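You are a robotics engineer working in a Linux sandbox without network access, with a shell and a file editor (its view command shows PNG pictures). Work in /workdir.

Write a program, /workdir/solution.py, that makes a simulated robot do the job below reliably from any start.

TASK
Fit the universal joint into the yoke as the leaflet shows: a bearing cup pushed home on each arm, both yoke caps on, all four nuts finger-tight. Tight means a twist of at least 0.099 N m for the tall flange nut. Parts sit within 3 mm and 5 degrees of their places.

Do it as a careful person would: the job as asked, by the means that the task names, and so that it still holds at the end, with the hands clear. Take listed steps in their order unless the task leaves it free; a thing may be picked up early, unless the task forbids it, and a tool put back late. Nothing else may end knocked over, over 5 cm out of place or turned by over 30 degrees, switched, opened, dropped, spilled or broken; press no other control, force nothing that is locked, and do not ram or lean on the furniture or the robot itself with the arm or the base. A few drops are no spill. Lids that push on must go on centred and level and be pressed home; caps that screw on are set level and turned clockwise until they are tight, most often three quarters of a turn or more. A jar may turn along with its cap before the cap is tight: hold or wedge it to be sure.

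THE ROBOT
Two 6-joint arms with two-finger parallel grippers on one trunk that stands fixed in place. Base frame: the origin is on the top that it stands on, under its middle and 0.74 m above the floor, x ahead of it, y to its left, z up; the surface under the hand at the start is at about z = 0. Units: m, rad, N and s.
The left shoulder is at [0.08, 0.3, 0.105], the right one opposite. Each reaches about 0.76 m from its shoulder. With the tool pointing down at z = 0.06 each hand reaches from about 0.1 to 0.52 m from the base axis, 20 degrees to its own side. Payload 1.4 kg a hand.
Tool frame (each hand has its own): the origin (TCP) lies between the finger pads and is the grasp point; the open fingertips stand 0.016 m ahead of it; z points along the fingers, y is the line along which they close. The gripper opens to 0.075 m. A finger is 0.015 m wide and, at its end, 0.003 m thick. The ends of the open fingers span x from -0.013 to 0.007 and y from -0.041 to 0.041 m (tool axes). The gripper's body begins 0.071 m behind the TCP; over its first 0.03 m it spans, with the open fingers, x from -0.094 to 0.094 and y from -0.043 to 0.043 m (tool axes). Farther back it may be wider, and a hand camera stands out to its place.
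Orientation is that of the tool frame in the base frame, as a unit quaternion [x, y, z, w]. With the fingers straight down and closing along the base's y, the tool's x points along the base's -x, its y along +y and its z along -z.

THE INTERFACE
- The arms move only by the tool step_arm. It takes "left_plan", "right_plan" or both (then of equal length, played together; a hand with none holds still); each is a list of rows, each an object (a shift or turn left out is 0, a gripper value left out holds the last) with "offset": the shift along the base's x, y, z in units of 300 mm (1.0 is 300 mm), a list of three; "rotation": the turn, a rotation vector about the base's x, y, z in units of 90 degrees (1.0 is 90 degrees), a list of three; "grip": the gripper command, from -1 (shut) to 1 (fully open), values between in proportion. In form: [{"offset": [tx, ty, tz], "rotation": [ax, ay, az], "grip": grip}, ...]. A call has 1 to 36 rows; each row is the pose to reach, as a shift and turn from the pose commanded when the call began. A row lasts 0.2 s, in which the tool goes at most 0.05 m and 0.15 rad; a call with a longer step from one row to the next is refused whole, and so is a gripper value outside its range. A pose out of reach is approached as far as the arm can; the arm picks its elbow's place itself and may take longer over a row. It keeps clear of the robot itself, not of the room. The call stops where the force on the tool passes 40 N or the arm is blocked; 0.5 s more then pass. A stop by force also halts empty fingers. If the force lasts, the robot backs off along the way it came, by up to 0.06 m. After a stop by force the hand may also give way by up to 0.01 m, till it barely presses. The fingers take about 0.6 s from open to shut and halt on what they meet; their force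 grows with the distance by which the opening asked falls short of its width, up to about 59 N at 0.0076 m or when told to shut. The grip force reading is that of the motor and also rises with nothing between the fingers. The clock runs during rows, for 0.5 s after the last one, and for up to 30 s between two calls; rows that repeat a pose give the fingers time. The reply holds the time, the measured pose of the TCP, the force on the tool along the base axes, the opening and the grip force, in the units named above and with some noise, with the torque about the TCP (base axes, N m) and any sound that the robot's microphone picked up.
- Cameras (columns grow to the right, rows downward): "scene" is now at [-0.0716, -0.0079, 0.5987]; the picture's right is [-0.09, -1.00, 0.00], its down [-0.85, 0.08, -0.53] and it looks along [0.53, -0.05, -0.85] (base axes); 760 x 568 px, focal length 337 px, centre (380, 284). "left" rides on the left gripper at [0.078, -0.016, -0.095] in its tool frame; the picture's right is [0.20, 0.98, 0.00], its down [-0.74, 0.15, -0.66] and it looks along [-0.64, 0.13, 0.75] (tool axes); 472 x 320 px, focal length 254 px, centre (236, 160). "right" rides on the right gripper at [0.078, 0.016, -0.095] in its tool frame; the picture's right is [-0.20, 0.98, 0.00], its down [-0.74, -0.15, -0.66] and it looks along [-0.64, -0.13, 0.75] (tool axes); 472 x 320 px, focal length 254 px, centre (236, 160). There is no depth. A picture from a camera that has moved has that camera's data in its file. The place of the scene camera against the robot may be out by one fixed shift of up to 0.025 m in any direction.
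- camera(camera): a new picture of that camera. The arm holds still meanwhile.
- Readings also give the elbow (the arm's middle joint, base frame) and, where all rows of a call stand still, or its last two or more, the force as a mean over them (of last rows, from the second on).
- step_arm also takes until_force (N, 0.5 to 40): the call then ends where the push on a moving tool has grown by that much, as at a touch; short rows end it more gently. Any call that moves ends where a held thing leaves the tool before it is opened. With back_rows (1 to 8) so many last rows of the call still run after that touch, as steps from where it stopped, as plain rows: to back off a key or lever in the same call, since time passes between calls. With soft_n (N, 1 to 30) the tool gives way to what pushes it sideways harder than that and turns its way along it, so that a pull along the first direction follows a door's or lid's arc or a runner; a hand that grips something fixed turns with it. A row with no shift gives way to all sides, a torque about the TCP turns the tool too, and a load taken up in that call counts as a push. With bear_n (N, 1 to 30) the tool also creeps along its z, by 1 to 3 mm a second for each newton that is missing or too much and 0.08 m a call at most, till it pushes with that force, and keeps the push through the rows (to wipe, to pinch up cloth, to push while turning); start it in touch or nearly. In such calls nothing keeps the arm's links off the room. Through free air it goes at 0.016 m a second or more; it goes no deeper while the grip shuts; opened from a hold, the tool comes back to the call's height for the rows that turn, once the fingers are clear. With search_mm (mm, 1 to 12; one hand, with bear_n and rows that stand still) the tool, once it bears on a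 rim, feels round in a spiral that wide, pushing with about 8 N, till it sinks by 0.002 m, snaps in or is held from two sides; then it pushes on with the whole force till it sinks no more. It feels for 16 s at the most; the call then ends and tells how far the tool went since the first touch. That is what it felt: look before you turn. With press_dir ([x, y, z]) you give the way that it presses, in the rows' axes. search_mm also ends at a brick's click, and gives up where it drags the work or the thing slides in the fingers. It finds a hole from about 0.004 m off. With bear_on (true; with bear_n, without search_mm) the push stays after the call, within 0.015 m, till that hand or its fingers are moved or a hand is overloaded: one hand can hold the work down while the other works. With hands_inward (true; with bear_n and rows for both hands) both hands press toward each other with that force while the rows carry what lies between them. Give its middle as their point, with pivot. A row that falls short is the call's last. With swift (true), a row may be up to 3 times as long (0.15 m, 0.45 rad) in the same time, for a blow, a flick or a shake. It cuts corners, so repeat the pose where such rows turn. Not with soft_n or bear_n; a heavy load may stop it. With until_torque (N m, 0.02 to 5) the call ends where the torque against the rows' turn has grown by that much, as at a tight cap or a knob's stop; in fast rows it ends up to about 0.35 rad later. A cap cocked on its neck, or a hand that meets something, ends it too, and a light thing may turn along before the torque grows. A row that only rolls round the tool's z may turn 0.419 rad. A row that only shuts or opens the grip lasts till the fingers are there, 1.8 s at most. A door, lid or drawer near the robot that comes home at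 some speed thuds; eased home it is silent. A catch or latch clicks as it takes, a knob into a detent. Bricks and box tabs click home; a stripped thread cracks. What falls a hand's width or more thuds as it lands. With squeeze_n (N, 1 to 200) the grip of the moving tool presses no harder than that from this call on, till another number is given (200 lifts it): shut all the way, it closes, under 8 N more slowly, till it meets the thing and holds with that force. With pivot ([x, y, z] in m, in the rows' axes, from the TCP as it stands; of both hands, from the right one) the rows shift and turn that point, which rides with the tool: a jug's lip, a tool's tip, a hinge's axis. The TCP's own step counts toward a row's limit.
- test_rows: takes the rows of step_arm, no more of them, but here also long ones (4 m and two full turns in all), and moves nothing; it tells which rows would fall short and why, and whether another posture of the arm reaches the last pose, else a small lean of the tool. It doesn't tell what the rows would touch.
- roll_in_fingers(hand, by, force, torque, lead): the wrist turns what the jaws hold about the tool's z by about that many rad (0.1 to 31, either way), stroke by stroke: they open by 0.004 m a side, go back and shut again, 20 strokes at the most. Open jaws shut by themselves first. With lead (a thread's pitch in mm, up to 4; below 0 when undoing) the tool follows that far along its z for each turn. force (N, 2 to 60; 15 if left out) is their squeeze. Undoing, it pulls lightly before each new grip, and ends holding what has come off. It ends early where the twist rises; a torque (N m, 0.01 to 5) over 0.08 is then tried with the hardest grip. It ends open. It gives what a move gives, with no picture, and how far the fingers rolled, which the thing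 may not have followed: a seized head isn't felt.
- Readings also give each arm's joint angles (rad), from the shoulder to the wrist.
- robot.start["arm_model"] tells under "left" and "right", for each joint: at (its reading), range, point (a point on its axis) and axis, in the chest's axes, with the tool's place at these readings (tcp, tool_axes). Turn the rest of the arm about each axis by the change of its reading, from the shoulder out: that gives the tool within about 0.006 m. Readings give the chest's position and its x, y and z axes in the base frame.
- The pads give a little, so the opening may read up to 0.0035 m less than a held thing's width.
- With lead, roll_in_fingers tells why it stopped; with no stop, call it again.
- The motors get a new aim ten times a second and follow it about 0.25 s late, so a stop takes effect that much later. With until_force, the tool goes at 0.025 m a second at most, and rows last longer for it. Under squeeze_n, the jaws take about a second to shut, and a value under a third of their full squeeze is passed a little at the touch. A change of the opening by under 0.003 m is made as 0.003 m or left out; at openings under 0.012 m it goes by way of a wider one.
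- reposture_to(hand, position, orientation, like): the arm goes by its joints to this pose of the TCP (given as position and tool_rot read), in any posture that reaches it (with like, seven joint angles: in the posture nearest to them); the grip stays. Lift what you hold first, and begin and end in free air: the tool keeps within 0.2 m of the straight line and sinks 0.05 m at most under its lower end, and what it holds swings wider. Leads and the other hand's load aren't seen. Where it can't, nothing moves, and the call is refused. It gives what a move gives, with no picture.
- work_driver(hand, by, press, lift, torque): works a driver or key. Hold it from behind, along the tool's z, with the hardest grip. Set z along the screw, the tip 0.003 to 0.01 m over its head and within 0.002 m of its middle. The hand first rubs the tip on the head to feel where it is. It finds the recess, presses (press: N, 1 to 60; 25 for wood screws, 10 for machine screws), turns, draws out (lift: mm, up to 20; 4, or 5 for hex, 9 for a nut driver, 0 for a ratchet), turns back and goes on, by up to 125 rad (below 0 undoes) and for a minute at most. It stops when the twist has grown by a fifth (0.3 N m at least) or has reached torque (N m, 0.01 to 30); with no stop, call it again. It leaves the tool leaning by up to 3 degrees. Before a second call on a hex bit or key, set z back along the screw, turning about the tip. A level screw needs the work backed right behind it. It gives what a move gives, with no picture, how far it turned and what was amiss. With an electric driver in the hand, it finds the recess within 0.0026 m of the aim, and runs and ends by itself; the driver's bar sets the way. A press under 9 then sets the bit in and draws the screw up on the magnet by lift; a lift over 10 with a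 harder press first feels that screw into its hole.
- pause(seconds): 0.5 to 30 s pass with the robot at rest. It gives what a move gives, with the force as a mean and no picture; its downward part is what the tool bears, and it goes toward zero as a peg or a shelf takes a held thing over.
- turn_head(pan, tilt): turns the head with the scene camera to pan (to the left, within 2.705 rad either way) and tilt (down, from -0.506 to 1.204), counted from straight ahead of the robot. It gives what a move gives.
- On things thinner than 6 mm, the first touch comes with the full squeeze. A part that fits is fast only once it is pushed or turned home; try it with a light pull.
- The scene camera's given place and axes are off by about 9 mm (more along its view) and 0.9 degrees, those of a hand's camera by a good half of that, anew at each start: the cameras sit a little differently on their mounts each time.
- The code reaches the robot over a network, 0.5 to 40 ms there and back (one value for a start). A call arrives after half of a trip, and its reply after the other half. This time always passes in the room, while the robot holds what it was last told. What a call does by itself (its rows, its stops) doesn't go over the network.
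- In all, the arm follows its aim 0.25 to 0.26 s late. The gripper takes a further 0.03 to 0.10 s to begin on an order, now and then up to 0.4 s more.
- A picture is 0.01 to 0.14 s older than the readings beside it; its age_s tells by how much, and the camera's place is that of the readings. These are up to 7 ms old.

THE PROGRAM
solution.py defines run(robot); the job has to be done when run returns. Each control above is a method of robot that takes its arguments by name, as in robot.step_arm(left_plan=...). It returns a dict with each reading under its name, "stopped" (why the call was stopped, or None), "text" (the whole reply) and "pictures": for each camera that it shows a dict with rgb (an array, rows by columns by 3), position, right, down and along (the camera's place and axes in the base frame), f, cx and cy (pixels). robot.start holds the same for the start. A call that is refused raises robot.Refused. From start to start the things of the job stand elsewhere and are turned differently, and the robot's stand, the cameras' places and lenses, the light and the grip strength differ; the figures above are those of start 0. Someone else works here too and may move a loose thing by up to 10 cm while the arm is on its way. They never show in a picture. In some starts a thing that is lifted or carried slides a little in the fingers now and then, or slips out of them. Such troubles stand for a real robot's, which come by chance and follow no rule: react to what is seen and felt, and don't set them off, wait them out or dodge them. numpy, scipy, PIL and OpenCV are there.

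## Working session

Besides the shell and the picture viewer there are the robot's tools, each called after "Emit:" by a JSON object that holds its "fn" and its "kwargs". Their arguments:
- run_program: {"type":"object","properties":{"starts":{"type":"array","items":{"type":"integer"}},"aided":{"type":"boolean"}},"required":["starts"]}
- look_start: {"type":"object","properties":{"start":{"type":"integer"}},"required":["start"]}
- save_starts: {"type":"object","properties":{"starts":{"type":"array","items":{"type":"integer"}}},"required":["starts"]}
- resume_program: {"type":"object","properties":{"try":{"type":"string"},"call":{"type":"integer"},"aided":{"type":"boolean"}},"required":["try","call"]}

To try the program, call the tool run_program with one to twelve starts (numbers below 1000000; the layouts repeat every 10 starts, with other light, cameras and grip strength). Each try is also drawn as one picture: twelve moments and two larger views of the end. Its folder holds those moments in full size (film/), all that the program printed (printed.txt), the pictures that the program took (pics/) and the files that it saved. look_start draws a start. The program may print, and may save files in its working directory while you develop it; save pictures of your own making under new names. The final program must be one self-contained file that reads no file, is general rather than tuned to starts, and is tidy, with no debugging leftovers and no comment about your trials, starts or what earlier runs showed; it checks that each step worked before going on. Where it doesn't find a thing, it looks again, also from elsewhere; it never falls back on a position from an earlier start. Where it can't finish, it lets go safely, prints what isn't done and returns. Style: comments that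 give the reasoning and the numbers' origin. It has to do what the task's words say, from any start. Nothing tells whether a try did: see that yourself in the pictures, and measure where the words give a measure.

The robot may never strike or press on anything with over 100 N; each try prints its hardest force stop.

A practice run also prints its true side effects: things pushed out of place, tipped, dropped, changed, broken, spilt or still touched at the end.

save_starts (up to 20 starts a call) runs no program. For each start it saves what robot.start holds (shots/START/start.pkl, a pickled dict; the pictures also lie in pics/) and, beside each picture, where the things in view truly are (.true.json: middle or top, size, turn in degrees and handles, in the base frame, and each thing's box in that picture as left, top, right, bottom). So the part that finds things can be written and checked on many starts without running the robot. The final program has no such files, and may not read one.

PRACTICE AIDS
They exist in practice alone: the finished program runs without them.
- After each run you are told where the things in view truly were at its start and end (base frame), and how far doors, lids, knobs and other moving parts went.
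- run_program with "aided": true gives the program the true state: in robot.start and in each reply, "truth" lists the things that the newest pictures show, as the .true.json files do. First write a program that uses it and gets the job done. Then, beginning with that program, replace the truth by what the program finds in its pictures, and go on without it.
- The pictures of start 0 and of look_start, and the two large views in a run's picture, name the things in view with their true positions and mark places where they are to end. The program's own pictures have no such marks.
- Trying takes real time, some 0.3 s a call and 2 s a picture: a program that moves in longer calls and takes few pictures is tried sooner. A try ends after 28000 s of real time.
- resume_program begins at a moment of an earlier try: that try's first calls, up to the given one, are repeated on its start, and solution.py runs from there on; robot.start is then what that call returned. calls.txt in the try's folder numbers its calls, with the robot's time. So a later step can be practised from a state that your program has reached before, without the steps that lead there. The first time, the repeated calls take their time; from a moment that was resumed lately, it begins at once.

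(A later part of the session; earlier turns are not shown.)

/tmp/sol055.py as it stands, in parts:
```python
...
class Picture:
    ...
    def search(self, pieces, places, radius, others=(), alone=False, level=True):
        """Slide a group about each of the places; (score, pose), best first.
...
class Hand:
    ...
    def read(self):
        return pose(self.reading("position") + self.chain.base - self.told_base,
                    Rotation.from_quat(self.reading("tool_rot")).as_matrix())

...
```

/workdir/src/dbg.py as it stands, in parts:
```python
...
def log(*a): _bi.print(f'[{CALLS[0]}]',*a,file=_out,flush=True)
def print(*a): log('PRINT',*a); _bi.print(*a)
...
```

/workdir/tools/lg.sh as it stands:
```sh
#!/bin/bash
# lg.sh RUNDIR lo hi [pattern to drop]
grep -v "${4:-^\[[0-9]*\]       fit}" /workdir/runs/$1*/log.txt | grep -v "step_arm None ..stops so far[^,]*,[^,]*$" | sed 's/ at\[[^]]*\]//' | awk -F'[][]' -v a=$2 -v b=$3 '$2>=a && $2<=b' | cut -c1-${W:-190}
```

View /workdir/v/a.png

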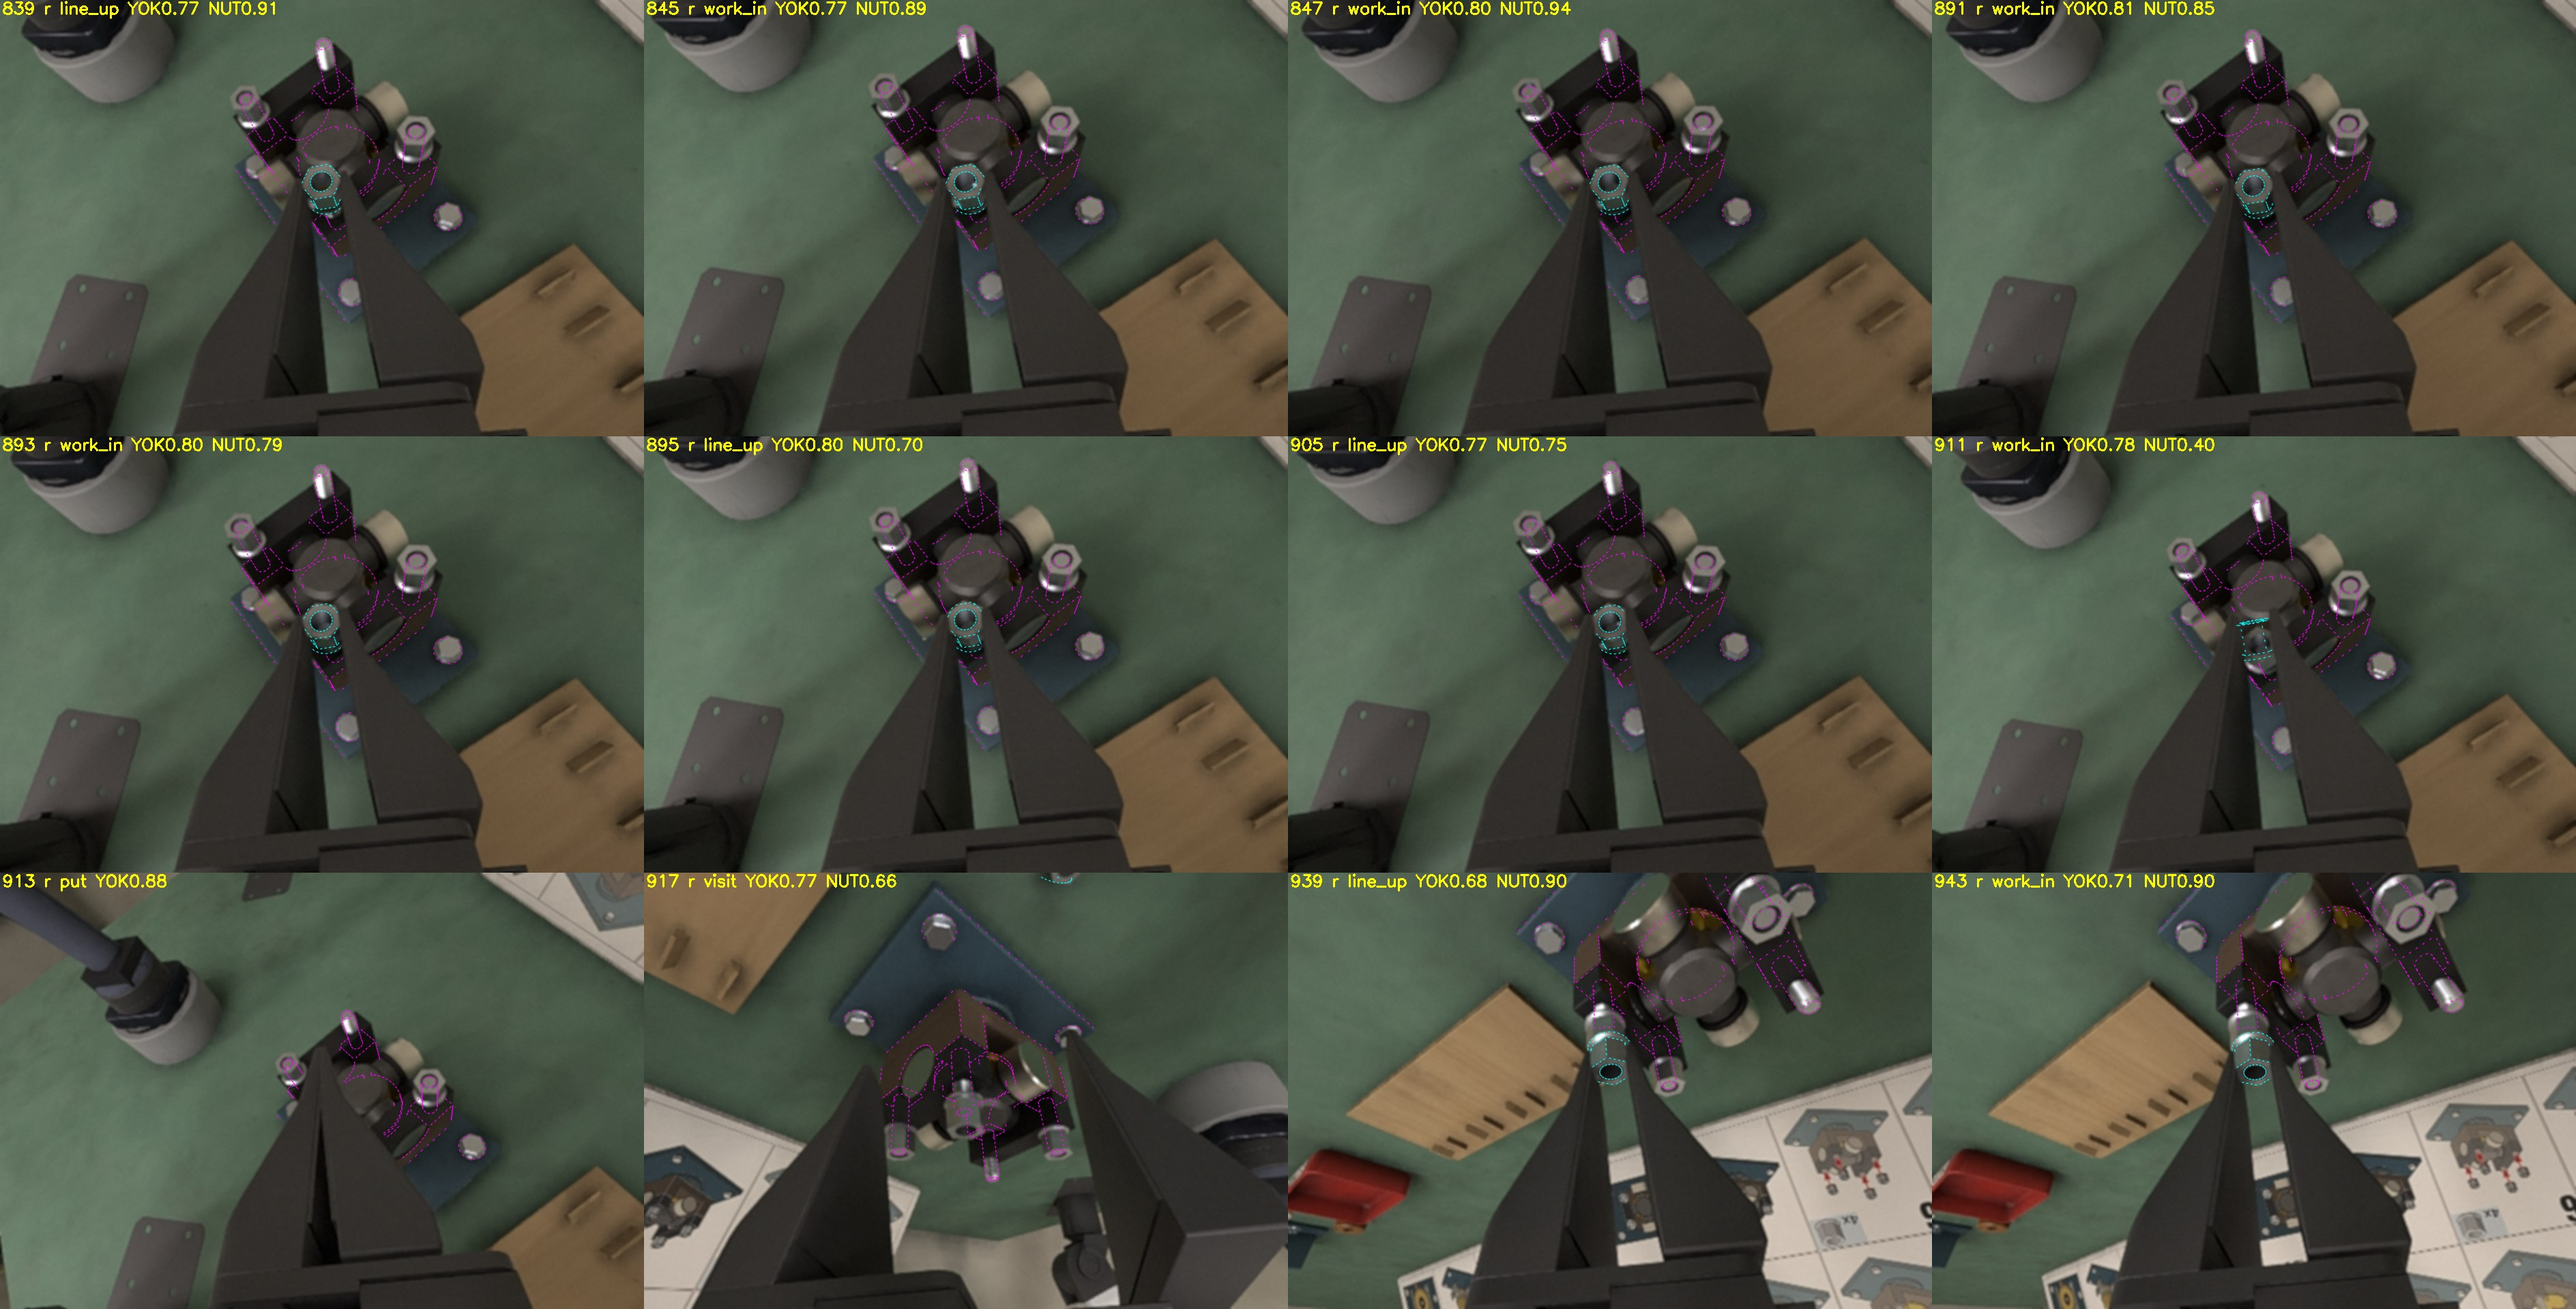

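```bash
cd /workdir; W=170 tools/lg.sh 057_start191 928 956 | grep -v "camera None\|step_arm stopped" | head -50
python3 - <<'E'
import glob,re
rows=[]
for f in sorted(glob.glob('/workdir/runs/0[45]*/log.txt')):
    L=open(f).read().split('\n'); kind=None
    for i,l in enumerate(L):
        m=re.search(r'pick (\w+)\[',l)
        if m: kind=m.group(1)
        m=re.search(r'< work_in (-?[\d.]+)',l)
        if m:
            nxt=[x for x in L[i+1:i+14] if 'fit' not in x[:22]]
            if any('> line_up' in x for x in nxt[:4]):
                g=[x for x in nxt if 'glide ->' in x][0]; w=[x for x in nxt if 'watch ->' in x]
                if w: rows.append((kind,f.split('/')[-2],l[:7],float(m.group(1))*1e3,re.search(r'off seat\[[^]]*\]',w[0]).group(0),re.search(r'F=\[[^]]*\]',g).group(0)))
for r in rows:
    if r[1]!='057_start191' or int(r[2][1:].split(']')[0])<915: print(*r)
E
```

```text
[928]    glide ->  (0.0s) miss[0.1 0.4 -0.3 -0.1 -0.1 0.3] w=12.2 g=27.5 F=[1.0, -0.2, -2.1] M=[0.05, -0.02, -0.02]
[928] > put t=1602.6 real=2067
[929]    watch ->  (0.3s) held[-0.3 0.0 -0.2 -0.0 -0.1 0.0] off seat[1.7 -71.7 -57.4] 
[929]    put -> Choice(0.3 right w=None short=0.0  place[0.0 0.0 0.0 0.0 0.0 120.0]) (0.0s) 
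[929] > insert Choice(0.3 right w=None short=0.0  place[0.0 0.0 0.0 0.0 0.0 120.0]) t=1602.6 real=2068
[930]    travel ->  (0.2s) right miss[-0.6 -0.6 0.0 -0.1 0.1 -0.2] q=[37 -8 110 69 4 21] w=12.2 g=27.8 F=[-1.9, -1.1, -1.6] M=[-0.04, 0.01, -0.03]
[930] > line_up Choice(0.3 right w=None short=0.0  place[0.0 0.0 0.0 0.0 0.0 120.0]) [0.0 0.0 0.7] [3.2 0.0 13.0 -85.6 -148.4 7.4] t=1605.7 real=2070
[931]    watch ->  (0.3s) held[-0.3 0.1 -0.3 0.0 -0.2 -0.0] off seat[-1.5 0.4 17.1] 
[932]    glide ->  (0.0s) miss[0.5 0.5 0.5 -0.2 -0.0 -0.0] w=12.2 g=26.8 F=[1.2, 2.0, 1.8] M=[-0.05, -0.02, -0.01]
[933]    watch ->  (0.3s) held[-0.3 0.0 -0.3 -0.0 -0.1 0.1] off seat[-1.0 0.4 13.2] 
[934]    glide ->  (0.0s) miss[-0.4 0.6 2.2 0.4 -0.1 -0.1] w=12.2 g=27.7 F=[0.4, 1.6, 11.1] M=[-0.09, 0.02, -0.01]
[935]    watch ->  (0.3s) held[-0.4 0.0 -0.3 0.0 -0.2 0.0] off seat[-1.0 0.6 13.1] 
[936]    glide ->  (0.0s) miss[-0.5 0.9 3.0 0.7 -0.2 0.2] w=12.2 g=28.2 F=[0.3, 0.2, 17.5] M=[0.04, -0.05, -0.09]
[937]    watch ->  (1.0s) UNTIED held[-0.6 0.0 -0.6 0.1 0.1 -0.0] off seat[-0.9 0.6 12.0] 
[938]    glide ->  (0.0s) miss[-0.1 1.0 1.1 0.2 0.3 0.2] w=12.2 g=27.8 F=[-0.5, -0.8, 22.1] M=[0.06, -0.01, -0.02]
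[939]    watch ->  (1.0s) UNTIED held[-0.8 -0.0 -0.8 0.1 0.1 -0.0] off seat[-0.8 0.7 10.1] 
[940]    glide ->  (0.0s) miss[-0.5 0.2 0.2 0.3 0.0 0.2] w=12.2 g=28.5 F=[0.0, 1.1, 24.3] M=[0.05, 0.03, -0.01]
[941]    watch ->  (1.1s) UNTIED held[-0.8 -0.0 -1.0 0.1 0.2 -0.1] off seat[-0.6 -0.2 9.1] 
[941] > work_in Choice(0.3 right w=None short=0.0  place[0.0 0.0 0.0 0.0 0.0 120.0]) [0.0 0.0 0.7] t=1614.6 real=2086
[942]    press -> stopped in row 5 (right hand): the force on the tool passed its limit at 41 N (the readings are from after the stop); the commanded pose is now the meas
[943]    watch ->  (0.3s) held[-0.8 0.0 -1.1 0.1 0.4 -0.0] off seat[-0.8 0.8 12.8] 
[943] < work_in 0.0128
[944]    glide ->  (0.0s) miss[0.1 1.3 -2.6 0.4 0.3 0.2] w=12.2 g=28.0 F=[-1.5, 0.5, 9.1] M=[0.13, -0.08, 0.0]
[944] > line_up Choice(0.3 right w=None short=0.0  place[0.0 0.0 0.0 0.0 0.0 120.0]) [-0.6 -0.2 0.7] [3.2 0.0 13.0 -85.6 -148.4 7.4] t=1618.6 real=2091
[945]    watch ->  (0.3s) held[-0.8 0.0 -1.1 0.1 0.6 -0.0] off seat[-0.9 0.8 13.0] 
[946]    glide ->  (0.0s) miss[0.6 1.1 0.3 0.1 0.3 0.1] w=12.2 g=27.8 F=[2.6, 2.2, 10.1] M=[0.13, 0.0, 0.03]
[947]    watch ->  (0.3s) held[-0.8 0.0 -1.1 0.1 0.6 -0.0] off seat[-0.8 1.0 12.8] 
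[948]    glide ->  (0.0s) miss[0.4 1.3 1.7 0.4 -0.3 -0.0] w=12.2 g=27.9 F=[2.5, -0.2, 15.9] M=[0.13, 0.08, 0.04]
[949]    watch ->  (0.3s) held[-0.6 0.0 -1.3 0.1 0.5 -0.0] off seat[-1.1 0.7 13.1] 
[950]    glide ->  (0.0s) miss[0.1 0.4 2.0 0.4 -0.5 -0.2] w=12.2 g=28.0 F=[0.5, 0.2, 22.5] M=[0.13, 0.12, 0.0]
[951]    watch ->  (1.1s) UNTIED held[-0.6 0.0 -1.3 0.1 0.7 -0.0] off seat[-0.6 -0.0 10.7] 
[951] > work_in Choice(0.3 right w=None short=0.0  place[0.0 0.0 0.0 0.0 0.0 120.0]) [-0.6 -0.2 0.7] t=1623.1 real=2099
[952]    press -> stopped in row 5 (right hand): the force on the tool passed its limit at 45 N (the readings are from after the stop); the commanded pose is now the meas
[953]    watch ->  (0.3s) held[-0.7 -0.0 -1.4 0.1 0.7 -0.0] off seat[-0.9 0.5 13.0] 
[953] < work_in 0.0130
[954]    glide ->  (0.0s) miss[0.6 1.1 -2.2 0.1 0.1 -0.1] w=12.2 g=27.6 F=[-1.5, -1.5, 8.4] M=[0.15, -0.09, 0.0]
[954] > line_up Choice(0.3 right w=None short=0.0  place[0.0 0.0 0.0 0.0 0.0 120.0]) [0.6 0.2 0.7] [3.2 0.0 13.0 -85.6 -148.4 7.4] t=1627.1 real=2103
[955]    watch ->  (0.3s) held[-0.7 -0.0 -1.3 0.1 0.7 -0.0] off seat[-0.8 0.8 13.0] 
[956]    glide ->  (0.0s) miss[-0.2 0.6 0.2 0.2 0.0 -0.4] w=12.2 g=27.6 F=[-3.2, -0.9, 6.2] M=[0.06, -0.09, 0.0]
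cup 043_start18 [95] <  17.2 off seat[-24.9 -1.4 0.9] F=[3.1, 0.7, 0.2]
nut 043_start18 [596] < 2.6 off seat[0.6 -0.3 10.8] F=[0.3, 0.3, -2.7]
nut 043_start18 [614] < 2.7 off seat[-0.1 0.3 11.0] F=[0.8, 0.1, -1.5]
nut 043_start22 [741] < 5.1000000000000005 off seat[-0.2 0.4 14.0] F=[-1.4, -0.8, -2.1]
cap 043_start37 [574] < 30.900000000000002 off seat[-0.1 -2.3 42.7] F=[-1.9, 4.2, -3.3]
cup 044_start30 [103] < 16.2 off seat[-24.0 -1.6 -0.7] F=[-3.8, -0.5, -1.3]
cup 044_start31 [130] < 10.9 off seat[-25.2 3.8 3.9] F=[-3.1, 8.0, -2.4]
cup 044_start31 [150] < 11.299999999999999 off seat[-25.7 3.1 1.9] F=[-3.2, 7.9, -2.5]
cup 044_start31 [170] < 10.5 off seat[-25.0 2.5 2.5] F=[-3.4, 8.0, -2.8]
cup 044_start31 [192] < 10.1 off seat[-25.3 2.5 2.4] F=[-2.0, 5.7, -1.8]
cup 044_start31 [232] < 10.200000000000001 off seat[-26.8 3.5 4.0] F=[-3.0, 9.4, -2.3]
cup 044_start34 [141] < 10.8 off seat[-22.8 -1.5 1.7] F=[-3.1, 5.5, -1.8]
cup 044_start34 [163] < 10.6 off seat[-22.8 -1.6 2.1] F=[-3.6, 5.9, -2.6]
cup 044_start34 [183] < 12.5 off seat[-23.1 -1.3 -1.0] F=[-2.9, 5.8, -1.8]
cup 044_start34 [201] < 16.1 off seat[-24.0 -0.1 5.8] F=[-0.9, 2.0, -0.4]
cup 044_start34 [241] < 11.9 off seat[-21.8 -1.1 -0.5] F=[0.4, -0.5, -1.2]
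cup 044_start34 [263] < 11.0 off seat[-23.6 -1.2 1.4] F=[-1.8, 4.2, -1.8]
cup 044_start34 [283] < 12.6 off seat[-22.5 -1.4 -1.5] F=[-2.7, 4.4, -2.4]
cup 044_start34 [305] < 11.0 off seat[-23.6 -1.2 0.6] F=[-2.3, 5.0, -1.7]
nut 044_start34 [699] < 4.4 off seat[-1.3 0.8 16.1] F=[-2.9, -3.1, -2.3]
nut 044_start34 [1133]  4.2 off seat[1.6 -0.0 14.9] F=[-0.7, -2.2, -2.0]
nut 044_start34 [1149]  4.5 off seat[-0.4 0.7 14.2] F=[-1.4, -3.6, -1.8]
cap 044_start35 [364] < 30.700000000000003 off seat[0.6 -1.6 40.7] F=[0.2, -0.3, -3.2]
cup 044_start39 [183] < 13.0 off seat[-24.6 1.6 -0.2] F=[3.0, 1.8, 0.1]
cup 044_start39 [199] < 15.7 off seat[-21.8 -1.0 1.1] F=[-2.3, -2.4, -0.9]
cup 044_start39 [217] < 13.0 off seat[-22.7 -0.1 -0.8] F=[-2.0, -2.3, -1.2]
cup 044_start39 [235] < 15.2 off seat[-21.5 0.5 2.3] F=[-2.0, -2.8, -1.8]
cup 044_start39 [428] < 15.9 off seat[-24.7 -1.4 2.8] F=[-4.1, -1.2, -1.8]
nut 044_start39 [926] < 5.5 off seat[-1.6 -0.2 15.6] F=[-1.9, -2.2, -2.1]
nut 044_start39 [940] < 5.6 off seat[-0.6 0.6 14.4] F=[-1.7, -1.2, -1.6]
nut 044_start39 [956] < 5.6 off seat[-1.4 3.1 14.8] F=[-1.4, -1.3, -2.0]
cup 044_start42 [116] < 17.1 off seat[-24.8 0.6 -0.3] F=[2.9, 1.9, 0.5]
cap 044_start42 [446] < 29.1 off seat[-0.3 -1.2 43.2] F=[-1.3, -2.0, -3.5]
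cap 044_start42 [462] < 29.0 off seat[0.1 -0.2 42.3] F=[-0.1, 1.2, -3.1]
cap 044_start43 [434] < 30.700000000000003 off seat[1.5 0.3 40.5] F=[-2.0, -1.3, -3.0]
cup 044_start47 [131] < 11.299999999999999 off seat[-23.2 -1.9 2.3] F=[-0.5, 0.8, -0.2]
cup 044_start47 [151] < 15.5 off seat[-23.7 -2.5 4.1] F=[-2.8, 5.2, -1.0]
cup 044_start47 [169] < 11.6 off seat[-23.4 -0.9 1.6] F=[-3.7, 6.0, -1.2]
cup 044_start47 [191] < 11.4 off seat[-20.8 -1.8 2.0] F=[-2.3, 5.4, -1.7]
cup 044_start47 [231] < 10.8 off seat[-23.0 -2.7 2.4] F=[0.7, -1.3, 0.6]
cup 044_start47 [247] < 15.7 off seat[-24.3 -2.0 2.9] F=[4.0, -6.8, 1.2]
cup 044_start47 [265] < 11.0 off seat[-21.9 -1.9 1.6] F=[-2.3, 5.2, -1.9]
cup 044_start47 [287] < 11.5 off seat[-24.1 -1.3 1.3] F=[-2.8, 6.4, -3.1]
nut 044_start48 [857] < 5.1000000000000005 off seat[-0.6 1.8 11.2] F=[-0.1, 1.0, -0.6]
cup 047_start50 [100] < 15.7 off seat[-26.3 -0.6 2.7] F=[-3.7, 0.1, -1.4]
cap 047_start50 [389] < 30.200000000000003 off seat[1.8 -0.7 41.0] F=[0.2, -1.1, -2.6]
cap 047_start50 [407] < 30.0 off seat[1.8 0.1 40.4] F=[0.0, 0.8, -2.4]
nut 047_start51 [918] < 4.7 off seat[0.3 0.7 15.5] F=[-1.2, 0.2, -1.2]
cup 047_start52 [123] < 17.3 off seat[-24.9 -0.0 1.6] F=[-0.6, 0.5, -0.9]
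cup 047_start52 [137] < 18.599999999999998 off seat[-22.4 1.7 3.1] F=[-2.4, 0.2, -2.8]
nut 047_start52 [513] < 3.0 off seat[-0.2 0.7 13.5] F=[0.9, -1.0, -1.5]
cap 047_start54 [362] < 30.599999999999998 off seat[0.1 -2.4 43.1] F=[-3.2, 5.8, -3.8]
cap 047_start54 [378] < 30.599999999999998 off seat[0.6 -2.4 42.8] F=[-2.9, 5.7, -5.0]
cap 047_start54 [394] < 30.900000000000002 off seat[1.0 0.3 43.1] F=[-2.5, 4.9, -3.6]
cap 047_start54 [414] < 30.5 off seat[-2.3 -0.7 41.4] F=[-1.7, 5.6, -4.2]
cap 047_start54 [452] < 30.700000000000003 off seat[0.9 -0.3 42.7] F=[0.6, -1.4, 0.3]
cap 047_start54 [470] < 30.3 off seat[-1.6 -0.1 42.3] F=[-3.5, 4.8, -4.3]
cap 047_start54 [488] < 30.900000000000002 off seat[2.8 -0.3 43.7] F=[-3.9, 6.3, -4.4]
cap 047_start54 [502] < 30.8 off seat[-3.4 -1.8 43.7] F=[-2.4, 4.5, -3.7]
cup 047_start55 [98] <  18.3 off seat[-23.6 -1.2 1.0] F=[-3.3, 0.2, -1.1]
cup 047_start55 [116] < 18.5 off seat[-23.3 1.4 3.1] F=[0.5, 1.1, -0.1]
cap 047_start55 [384] < 30.8 off seat[0.9 -0.4 42.8] F=[-1.2, -0.8, -1.0]
cap 047_start55 [404] < 29.7 off seat[-0.3 0.5 44.1] F=[-1.4, -0.9, -4.1]
nut 047_start55 [649] < 5.5 off seat[-0.4 1.2 16.7] F=[-1.5, -1.7, -2.6]
cap 047_start56 [417] < 30.099999999999998 off seat[-0.3 0.2 43.1] F=[1.2, -3.4, 0.1]
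cap 047_start56 [435] < 30.4 off seat[-1.2 0.9 42.2] F=[-1.9, 2.6, -3.7]
cap 047_start56 [453] < 29.3 off seat[0.8 -2.6 45.7] F=[-1.4, 3.1, -2.5]
cap 047_start56 [473] < 30.200000000000003 off seat[-0.4 2.4 41.1] F=[-2.2, 5.1, -3.1]
nut 047_start56 [670] < 5.4 off seat[-1.0 1.8 13.9] F=[0.0, 0.1, -2.2]
cap 047_start57 [419] < 31.2 off seat[1.2 -1.0 41.2] F=[-1.8, 3.2, -3.8]
cap 047_start58 [391] < 32.599999999999994 off seat[0.9 -0.8 45.1] F=[-0.4, 3.9, -3.6]
cup 047_start59 [268] < 16.1 off seat[-23.0 -0.6 1.0] F=[1.9, 2.2, 0.5]
cap 047_start59 [428] < 28.400000000000002 off seat[-2.5 -1.2 43.8] F=[-0.8, 7.5, -2.3]
nut 047_start59 [525] < 5.8999999999999995 off seat[-0.5 1.6 15.6] F=[3.0, 0.2, 1.3]
nut 047_start59 [675] < 5.0 off seat[-1.8 0.6 13.0] F=[-0.1, 0.0, -1.6]
nut 047_start59 [814] < 5.8 off seat[-2.6 0.3 13.0] F=[-2.2, -2.1, -1.9]
nut 048_start60 [625] < 4.1000000000000005 off seat[0.3 1.0 15.8] F=[-0.9, -1.3, -2.2]
cup 048_start61 [123] < 17.5 off seat[-24.4 -2.4 1.5] F=[-2.9, -0.2, -0.8]
cup 048_start64 [205] < 13.6 off seat[-23.3 1.7 3.5] F=[-2.4, -5.3, -1.8]
nut 048_start66 [692] < 5.8999999999999995 off seat[-1.5 1.4 14.2] F=[-1.4, -1.7, -2.7]
cap 048_start67 [422] < 26.0 off seat[1.3 0.1 44.2] F=[-1.6, 2.9, -3.6]
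cap 048_start67 [440] < 31.2 off seat[-0.3 -0.6 42.1] F=[-0.3, 3.3, -2.2]
nut 048_start67 [783] < 5.6 off seat[-1.0 1.8 13.9] F=[-2.2, -1.9, -0.8]
cup 048_start68 [152] < 16.9 off seat[-24.6 0.5 -2.6] F=[-2.3, -4.9, -2.5]
nut 050_start100 [424] < 4.8999999999999995 off seat[0.2 0.8 12.0] F=[0.8, 0.3, -0.7]
nut 050_start100 [442] < 4.5 off seat[-2.0 0.3 13.9] F=[0.2, 1.9, -0.5]
nut 050_start100 [464] < 4.1000000000000005 off seat[-0.6 -0.5 11.9] F=[1.2, -0.7, -1.8]
nut 050_start100 [478] < 3.9 off seat[0.2 0.7 14.4] F=[0.5, -0.4, -0.7]
nut 050_start100 [554] < 2.8 off seat[1.0 -0.6 2.6] F=[1.3, 9.2, -12.8]
cap 050_start102 [414] < 31.4 off seat[-0.7 -1.1 43.2] F=[-0.2, 2.2, -3.1]
nut 050_start102 [474] < 2.9 off seat[0.6 -0.9 12.7] F=[-3.4, 2.1, -1.8]
nut 050_start102 [492] < 2.8 off seat[0.6 -0.0 15.0] F=[-4.0, 2.9, -1.8]
cup 050_start106 [109] < 18.4 off seat[-24.4 2.2 0.4] F=[-1.9, 2.0, -0.7]
cup 050_start106 [123] < 18.3 off seat[-25.5 1.5 -0.1] F=[1.4, -0.2, -1.2]
cap 050_start106 [480] < 31.2 off seat[1.4 -0.1 42.5] F=[0.6, 0.5, -2.3]
nut 050_start106 [925] < 5.5 off seat[1.0 0.5 11.8] F=[-1.0, -2.1, -3.0]
cup 050_start108 [279] < 17.7 off seat[-23.2 -1.9 0.9] F=[2.9, -3.4, 1.1]
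cap 050_start108 [540] < 29.9 off seat[0.8 -1.3 42.1] F=[-2.0, 5.8, -3.3]
cap 050_start108 [556] < 30.0 off seat[0.3 -2.5 44.9] F=[-1.7, 4.4, -3.5]
cap 050_start108 [617] < 28.8 off seat[1.8 -0.2 42.3] F=[0.1, -0.5, -3.0]
nut 050_start108 [1147]  4.8999999999999995 off seat[1.5 0.2 12.8] F=[2.3, -1.5, 0.7]
nut 050_start108 [1341]  6.8 off seat[0.7 0.0 9.2] F=[-4.5, -9.4, 1.3]
cup 050_start109 [166] < 14.3 off seat[-23.8 2.3 2.1] F=[-0.4, -3.5, -1.2]
nut 050_start110 [595] < 5.3 off seat[-1.5 2.0 13.9] F=[-0.5, 0.5, -2.8]
cup 050_start111 [133] < 17.5 off seat[-23.4 -1.5 2.1] F=[-4.1, -0.8, -0.8]
cup 052_start122 [121] < 18.2 off seat[-24.4 -1.6 -0.8] F=[2.2, 1.9, 0.2]
cap 052_start124 [467] < 29.5 off seat[0.2 -0.1 43.1] F=[-3.0, 3.6, -2.0]
nut 052_start124 [540] < 4.8999999999999995 off seat[-0.2 2.6 14.6] F=[-1.1, -1.6, -2.8]
cup 052_start125 [169] < 18.2 off seat[-25.1 -2.2 0.3] F=[-3.1, 0.5, -1.9]
cup 052_start125 [261] < 13.4 off seat[-23.1 2.5 3.4] F=[-2.4, -4.0, -2.4]
nut 052_start125 [621] < 5.2 off seat[-2.1 -0.2 13.2] F=[0.7, -1.0, -1.7]
nut 052_start125 [786] < 5.1000000000000005 off seat[-0.4 -0.0 15.6] F=[-1.6, -3.0, -2.6]
cup 052_start128 [102] < 17.8 off seat[-24.1 0.2 1.4] F=[1.5, -0.1, -1.9]
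nut 052_start129 [519] < 4.8999999999999995 off seat[-1.4 -0.1 16.8] F=[1.9, 0.1, 0.8]
nut 052_start130 [424] < 4.1000000000000005 off seat[0.2 1.0 13.0] F=[1.0, -2.1, -1.0]
nut 052_start130 [440] < 4.2 off seat[-0.4 -1.3 11.2] F=[0.5, 0.8, -1.0]
nut 052_start130 [456] < 3.6 off seat[0.3 0.2 3.4] F=[-2.4, 4.4, -12.1]
cup 052_start132 [261] < 15.6 off seat[-21.9 -1.2 1.5] F=[-2.9, -1.5, -1.4]
cup 052_start132 [277] < 15.6 off seat[-20.2 1.8 3.1] F=[-3.8, -1.0, -1.2]
cap 052_start132 [424] < 29.1 off seat[-0.2 0.5 42.7] F=[-0.3, -0.6, -3.5]
cap 052_start132 [442] < 29.6 off seat[0.2 0.2 42.1] F=[-1.7, -1.0, -1.9]
nut 052_start132 [816] < 5.8999999999999995 off seat[-1.1 1.4 15.2] F=[-0.9, -1.0, -1.8]
cup 052_start142 [249] < 15.100000000000001 off seat[-22.3 -2.5 4.3] F=[-3.5, -2.3, -0.9]
cap 052_start142 [390] < 30.3 off seat[-0.3 3.3 41.2] F=[-2.3, -1.8, -3.3]
cap 053_start134 [384] < 17.1 off seat[-0.4 -2.3 45.1] F=[-3.2, 5.6, -4.1]
cap 053_start134 [441] < 18.3 off seat[1.6 -1.3 43.7] F=[-2.7, 4.7, -2.4]
cup 053_start136 [95] <  18.8 off seat[-25.2 -0.8 0.9] F=[-0.5, 1.4, 0.4]
cup 053_start136 [109] < 19.400000000000002 off seat[-22.4 0.6 1.6] F=[0.7, 1.5, -1.5]
cup 053_start136 [123] < 18.8 off seat[-23.9 -0.8 1.1] F=[1.0, 1.3, -2.6]
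cup 053_start136 [212] < 13.2 off seat[-22.7 0.6 2.3] F=[-1.4, -2.3, -0.9]
cup 053_start136 [228] < 13.2 off seat[-22.5 0.7 3.4] F=[-0.9, -3.5, -0.9]
cup 053_start136 [366] < 16.2 off seat[-20.9 1.8 4.4] F=[-4.5, 5.1, -1.6]
cup 053_start136 [384] < 16.1 off seat[-23.3 1.7 6.2] F=[-4.4, 4.6, -2.2]
cap 053_start138 [380] < 30.200000000000003 off seat[-0.3 -2.9 43.8] F=[-2.3, 4.5, -3.1]
cap 053_start138 [400] < 30.4 off seat[-1.8 1.0 43.0] F=[-2.7, 3.9, -3.0]
cup 053_start140 [116] < 17.0 off seat[-21.8 -2.5 1.5] F=[-1.7, 0.2, -0.2]
nut 053_start161 [950] < 4.4 off seat[-1.6 1.6 15.4] F=[0.9, -0.3, -3.1]
nut 053_start161 [966] < 5.4 off seat[-0.6 0.3 14.7] F=[-0.8, -1.6, -1.8]
nut 053_start161 [986] < 2.7 off seat[-0.4 3.0 17.1] F=[0.2, -0.9, -2.4]
cup 057_start155 [113] < 18.0 off seat[-23.7 -1.9 0.4] F=[1.0, 1.4, 0.5]
cup 057_start155 [129] < 17.9 off seat[-22.5 -0.9 1.3] F=[1.7, 2.4, 1.0]
cup 057_start155 [145] < 17.7 off seat[-24.1 -2.4 0.9] F=[-1.0, 0.4, -0.6]
cup 057_start157 [124] < 17.1 off seat[-26.6 1.5 -0.5] F=[2.9, 2.3, 0.1]
cap 057_start157 [455] < 25.9 off seat[1.1 -0.9 44.1] F=[-2.3, 3.2, -2.9]
cap 057_start157 [473] < 31.099999999999998 off seat[-1.0 -0.6 42.5] F=[-2.2, 2.9, -3.6]
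cap 057_start158 [421] < 31.2 off seat[0.9 -0.2 44.8] F=[-3.4, 4.8, -3.8]
nut 057_start158 [486] < 6.0 off seat[-1.0 1.7 13.0] F=[-1.4, -1.3, -2.0]
cap 057_start159 [394] < 30.200000000000003 off seat[1.3 0.8 42.5] F=[-2.1, -1.1, -3.1]
cap 057_start159 [424] < 15.8 off seat[0.5 0.1 41.8] F=[-0.6, -1.8, -3.8]
nut 057_start159 [771] < 5.5 off seat[-0.8 1.7 15.0] F=[-2.0, -1.8, -2.7]
cup 057_start160 [128] < 16.5 off seat[-23.2 -0.7 0.3] F=[-4.0, 0.4, -0.6]
nut 057_start160 [1048]  2.7 off seat[0.5 -0.0 12.3] F=[4.0, -1.6, -0.8]
nut 057_start191 [847] < 3.6 off seat[-0.1 -1.6 10.7] F=[1.3, -0.5, -0.8]
nut 057_start191 [861] < 8.3 off seat[1.4 0.5 13.2] F=[-1.6, 0.7, -1.3]
nut 057_start191 [875] < 8.1 off seat[1.6 0.7 14.2] F=[-0.6, -0.5, -1.7]
nut 057_start191 [893] < 3.6 off seat[1.8 -1.0 3.8] F=[0.3, 1.1, -7.3]
```

```bash
cd /workdir; cat src/dbg.py; ls runs/057_start191/ck_0[89]*; sed -n '/def visit/,/def doubt/p' src/scout.py
```

```text
# ---- development only: logs, overlays, checkpoints
import time as _time, traceback as _tb, builtins as _bi
class _P(_pk.Pickler):
    def persistent_id(s,o):
        if o is s.robot: return ('robot',)
        if isinstance(o,type) and globals().get(o.__name__) is o and o.__module__==__name__: return ('g',o.__name__)
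        if isinstance(o,(Shape,Kind)):
            for k in ('YOKE','SPIDER','CUP','CAP','NUT','CRADLE','LEAFLET','SPIDERS','CUPS','CAPS','NUTS'):
                if globals()[k] is o: return ('g',k)
            for k,v in FINGERS.items():
                if v is o: return ('f',k)
class _U(_pk.Unpickler):
    def persistent_load(s,i): return s.robot if i[0]=='robot' else globals()[i[1]] if i[0]=='g' else FINGERS[i[1]]
CALLS=[0];_F=[None];_T0=_time.time();_cur=[None]
_out=open('log.txt','w')
def log(*a): _bi.print(f'[{CALLS[0]}]',*a,file=_out,flush=True)
def print(*a): log('PRINT',*a); _bi.print(*a)
def keep(f):
    import gzip
    f.link.rgb=f.link.shot=None; pl,f.planner=f.planner,None; pics=f.link.now.pop('pictures',None); cells=f.bench.cells; f.bench.cells=None; lay=f.bench.layers; f.bench.layers=None
    with gzip.open(f'ck_{CALLS[0]:04d}.pkl','wb') as o:
        p=_P(o);p.robot=f.link.robot;p.dump((CALLS[0],f))
    f.planner=pl; f.bench.cells=cells; f.bench.layers=lay
    if pics: f.link.now['pictures']=pics
def restore(path,robot):
    import gzip
    with gzip.open(path,'rb') as o:
        u=_U(o);u.robot=robot;CALLS[0],f=u.load()
    f.bench.cells=Bench(f.bench.yoke).cells; f.bench.refresh(); _F[0]=f; f.bench.__dict__.setdefault('swept',Bench(f.bench.yoke).swept)
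    f.__dict__.setdefault('searched',[]); f.room.__dict__.setdefault('leeway',0.0); f.room.__dict__.setdefault('stoppages',[]); f.room.__dict__.setdefault('chance',np.random.default_rng(0))
    for g in f.goals: g.__dict__.setdefault('rejected',None)
    if f.goals and not f.goals[0].thing: f.goals[0].rejected=next((t for t in f.bench.loose if t.place[2,3]>0.05),None)
    if not hasattr(f.bench,'firm'):
        f.bench.firm=[g.thing for g in f.goals if g.done and g.kind in (CAPS,NUTS)]
        for g in f.goals:
            if g.done and g.kind is CAPS: g.thing.place=g.seat
    return f
def _name(sh): return next((k for k in ('YOKE','SPIDER','CUP','CAP','NUT') if globals()[k] is sh),'fingers')
def _flush():
    c=_cur[0]
    if c is None: return
    n,pic,rgb,fits,tag=c; _cur[0]=None
    items=[(sh,pic.camera@T) for sh,(T,m) in fits.items()]
    im=draw(pic,items,2,rgb=rgb); cv2.putText(im,f'{n} {tag} '+' '.join(f'{_name(sh)[:3]}{m.share:.2f}' for sh,(T,m) in fits.items()),(3,20),0,0.8,(255,255,0),2)
    cv2.imwrite(f'd{n:04d}.jpg',im[:,:,::-1],[1,88])
_do=Link.do;_tag=['']
def _logged(self,control,**k):
    r=_do(self,control,**k);CALLS[0]+=1
    if control=='camera': self.shot=dict(r['pictures'][k['camera']]); self.rgb=self.shot['rgb']
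    else:
        extra=[l for l in r['text'].split('\n') if l and not l.startswith(('left_','right_','chest','head','t:','left joints allow','right joints allow','stops so far'))]
        if extra or r['stopped']: log('   ',control,r['stopped'],extra)
    return r
Link.do=_logged
_look=Hand.look
def _look2(self,*a,**k):
    _flush(); pic=_look(self,*a,**k); _cur[0]=(CALLS[0],pic,self.link.rgb,{},self.side[0]+' '+_tag[0])
    with open(f'p{CALLS[0]:04d}.pkl','wb') as o: _pk.dump(dict(side=self.side,camera=pic.camera,tool=pic.tool,mount=self.mount,width=self.width,tint=pic.bench_tint,truth=self.link.now.get('truth'),motors=pic.motors,shot={**self.link.shot,'rgb':cv2.imencode('.png',self.link.rgb)[1]}),o)
    return pic
Hand.look=_look2
_fit=Picture.fit
def _fit2(self,pieces,start,expected,*a,**k):
    m=_fit(self,pieces,start,expected,*a,**k); c=_cur[0]
    if c and c[1] is self and pieces[0][0] not in FINGERS.values():
        sh=pieces[0][0]
        if sh not in c[3] or m.share>c[3][sh][1].share: c[3][sh]=(inverse(self.camera)@m.place,m)
        if _tag[0] not in ('inspect','confirm') or sh is YOKE:
            e=AXIS if sh is YOKE else np.eye(4)
            if not(sh is YOKE and _tag[0]=='calibrate'): log(f'      fit {_name(sh)} {m.share:.2f} n{m.count}',g6(expected@e,m.place@e))
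    return m
Picture.fit=_fit2
_LAY={0:(0.225,-0.12),1:(0.225,-0.12),2:(0.274,-0.095),3:(0.227,-0.193),4:(0.275,-0.045),5:(0.275,-0.045),7:(0.275,-0.045),8:(0.275,-0.045),6:(0.225,-0.195),9:(0.275,-0.145)}
def _shift(f):
    y=f.bench.yoke[:2,3]; return np.r_[y-min(map(np.array,_LAY.values()),key=lambda p:size(p-y)),0]
def true_near(f,name,p):
    ts=[t for t in f.link.now.get('truth') or [] if t['name'].endswith(name)]
    if not ts: return ''
    t=min(ts,key=lambda t:size(t['centre']+_shift(f)-p))
    return f"truth {fmt((t['centre']+_shift(f)-p)*1e3,0)} y{t['yaw']} t{t['tilt']}"
def yo(T): return p6(inverse(_F[0].bench.yoke)@T)
def _d(x):
    if isinstance(x,Hand): return x.side
    if isinstance(x,Goal): return x.name
    if isinstance(x,Kind): return x.name
    if isinstance(x,Thing): return f'{x.kind.name}{p6(x.place)} '+true_near(_F[0],x.kind.name,x.place[:3,3])
    if isinstance(x,Choice): return f'Choice({x.cost:.1f} {x.hand and x.hand.side} w={x.width} short={x.short} '+(f'grasp{p6(x.grasp)}' if x.grasp is not None else '')+(f' place{p6(x.place)}' if x.place is not None else '')+')'
    if isinstance(x,np.ndarray): return p6(x) if x.shape==(4,4) else fmt(x*1e3) if x.size<=12 else 'array'
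    if isinstance(x,float): return f'{x:.4f}'
    return '' if isinstance(x,(Picture,list)) or x is None else str(x)
def trace(cls,name,tag=False,after=None,before=None,args=True):
    old=getattr(cls,name)
    def new(self,*a,**k):
        t=_time.process_time(); was=_tag[0]
        if before: before(self,*a)
        if tag: _tag[0]=name; log(f'> {name}',*map(_d,a),f't={_F[0].link.now["t"]} real={_time.time()-_T0:.0f}')
        try: r=old(self,*a,**k)
        finally: _tag[0]=was
        if not tag: log(f'   {name}',*(map(_d,a) if args else ()),'->',_d(r),f'({_time.process_time()-t:.1f}s)',after(self,r,*a) if after else '')
        elif after: log(f'< {name}',after(self,r,*a))
        return r
    setattr(cls,name,new)
def _state(h,*a): return f'at{p6(h.place)} w={h.width*1e3:.1f} g={h.reading("gripper_force")} F={h.reading("ft_force")} M={h.reading("torque")}'
def _map(f,*a): cv2.imwrite(f'm{CALLS[0]:04d}.png',mapimg(f.bench)[0:660,50:950,::-1]); return ''
for _n in ('pick','put','finish'): trace(Fitter,_n,True,before=lambda f,*a:keep(f))
for _n in ('shove','insert','put_down','push','screw','check','visit','rescan','park','achieve','line_up'): trace(Fitter,_n,True)
trace(Fitter,'work_in',True,after=lambda f,r,*a:_d(r))
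trace(Fitter,'survey',True,after=lambda f,r:_map(f)+p6(f.bench.yoke)+' leaflet '+' '.join(p6(T) for _,T in f.bench.leaflet))
trace(Fitter,'inspect',True,after=_map);trace(Fitter,'confirm',True)
trace(Fitter,'calibrate',True,after=lambda f,r,h:_map(f)+f'errors {fmt(h.errors/DEG)} base {fmt((h.chain.base-h.told_base)*1e3)} true {fmt(_shift(f)*1e3)} mount {g6(h.told_mount,h.mount)} {h.mount_share:.2f}')
trace(Bench,'identify');trace(Planner,'shove');trace(Planner,'put',args=False);trace(Fitter,'find')
_pp=Planner.pick
def _pp2(s,t,place=None):
    r=_pp(s,t,place)
    if place is None and t in s.room.bench.loose: log('   pick',_d(t),'->',_d(r))
    return r
Planner.pick=_pp2
def _merit(cls,name,fn):
    old=getattr(cls,name)
    def new(*a,**k):
        r=old(*a,**k); fn(r,*a); return r
    setattr(cls,name,new)
_merit(Bench,'locate',lambda r,*a:_tag[0]=='pick' and log(f'      locate merit {r[0]:.2f}'))
_merit(Picture,'shows_through',lambda r,pic,sh,T,others:log(f'      through {r:.2f} score {pic.slide(pic.template(single(sh),T,others),0)[0]:.2f} along {abs(unit((T-pic.camera)[:3,3])@_F[0].way_out):.2f}'))
trace(Fitter,'relocate',args=False,after=lambda f,r,pic,t,*a:true_near(f,t.kind.name,r[:3,3]))
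def _rel(f,T): return fmt(((T-f.seat)[:3,3]@f.seat[:3,:3])*1e3)
trace(Fitter,'watch',args=False,after=lambda f,r:f'{"" if r.tied else "UNTIED "}held{g6(f.taken,f.held.place)} off seat{_rel(f,r.tool@f.held.place)} '+true_near(f,f.held.kind.name,(r.tool@f.held.place)[:3,3]))
trace(Fitter,'measure',args=False,after=lambda f,r,*a:('' if r is None else f'off seat{_rel(f,r)} ')+true_near(f,f.goal.kind.name,(f.seat if r is None else r)[:3,3]))
trace(Hand,'glide',args=False,after=lambda h,r,*a:f'miss{g6(a[-1],h.place)} '+_state(h))
trace(Hand,'open_to',after=_state);trace(Hand,'press',args=False,after=lambda h,r,*a:f'{size(a[1]):.1f}N miss{g6(a[0],h.place)} '+_state(h))
trace(Room,'travel',args=False,after=lambda s,r,h,q,*a:f'{h.side} miss{g6(h.chain.tool(q),h.place)} q={fmt(h.joints/DEG,0)} '+_state(h))
_run0=Hand.run
def _run2(h,*a,**k):
    q=h.joints; r=_run0(h,*a,**k)
    if 'until_torque' in k: log(f'   turn {r} by {(h.joints[5]-q[5])/DEG:.0f}',_state(h))
    return r
Hand.run=_run2
_init=Fitter.__init__
def _init2(f,robot):
    if RESUME: f.__dict__.update(restore(RESUME,robot).__dict__); f.link.now.update(robot.start)
    else: _init(f,robot)
    _F[0]=f
Fitter.__init__=_init2
_achieve=Fitter.achieve
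def _achieve2(f,g):
    if f.goals.index(g)>=UNTIL: raise Trouble('enough')
    _achieve(f,g)
Fitter.achieve=_achieve2
_run=run
def run(robot):
    try: _run(robot)
    except Exception: print(_tb.format_exc())
    _flush(); log('end t',_F[0].link.now['t'],f'real {_time.time()-_T0:.0f} cpu {_time.process_time():.0f}')
runs/057_start191/ck_0803.pkl
runs/057_start191/ck_0806.pkl
runs/057_start191/ck_0814.pkl
runs/057_start191/ck_0830.pkl
runs/057_start191/ck_0912.pkl
runs/057_start191/ck_0913.pkl
runs/057_start191/ck_0928.pkl
runs/057_start191/ck_0996.pkl
    def visit(self, point, without=None, across=None):
        """A close picture of a point from a side that is new, and across a direction; None if no hand gets there."""
        options = []
        for hand in self.hands:
            tools, costs, eyes = self.views(hand, point, without=without)
            for before, eye in self.visits:
                costs += 2 * (size(before - point) < 0.04) * np.exp(-((eyes - eye) ** 2).sum(1) / 0.1 ** 2)
            if across is not None:
                costs += 3 * (unit(eyes - point) @ across) ** 2
            options += [Choice(cost, hand, place=tool) for cost, tool in zip(costs, tools)]
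        best = cheapest(options)
        if best.hand and not best.hand.calibrated:
            self.calibrate(best.hand)
            return self.visit(point, without, across)
        self.visits.append((point, (best.place @ best.hand.mount)[:3, 3] if best.hand else point))
        if best.hand is None:
            return None
        self.go(best.hand, best.place, OPENING)
        return self.look(best.hand)

    # ---- searching

    def doubt(self, points, kind):
```

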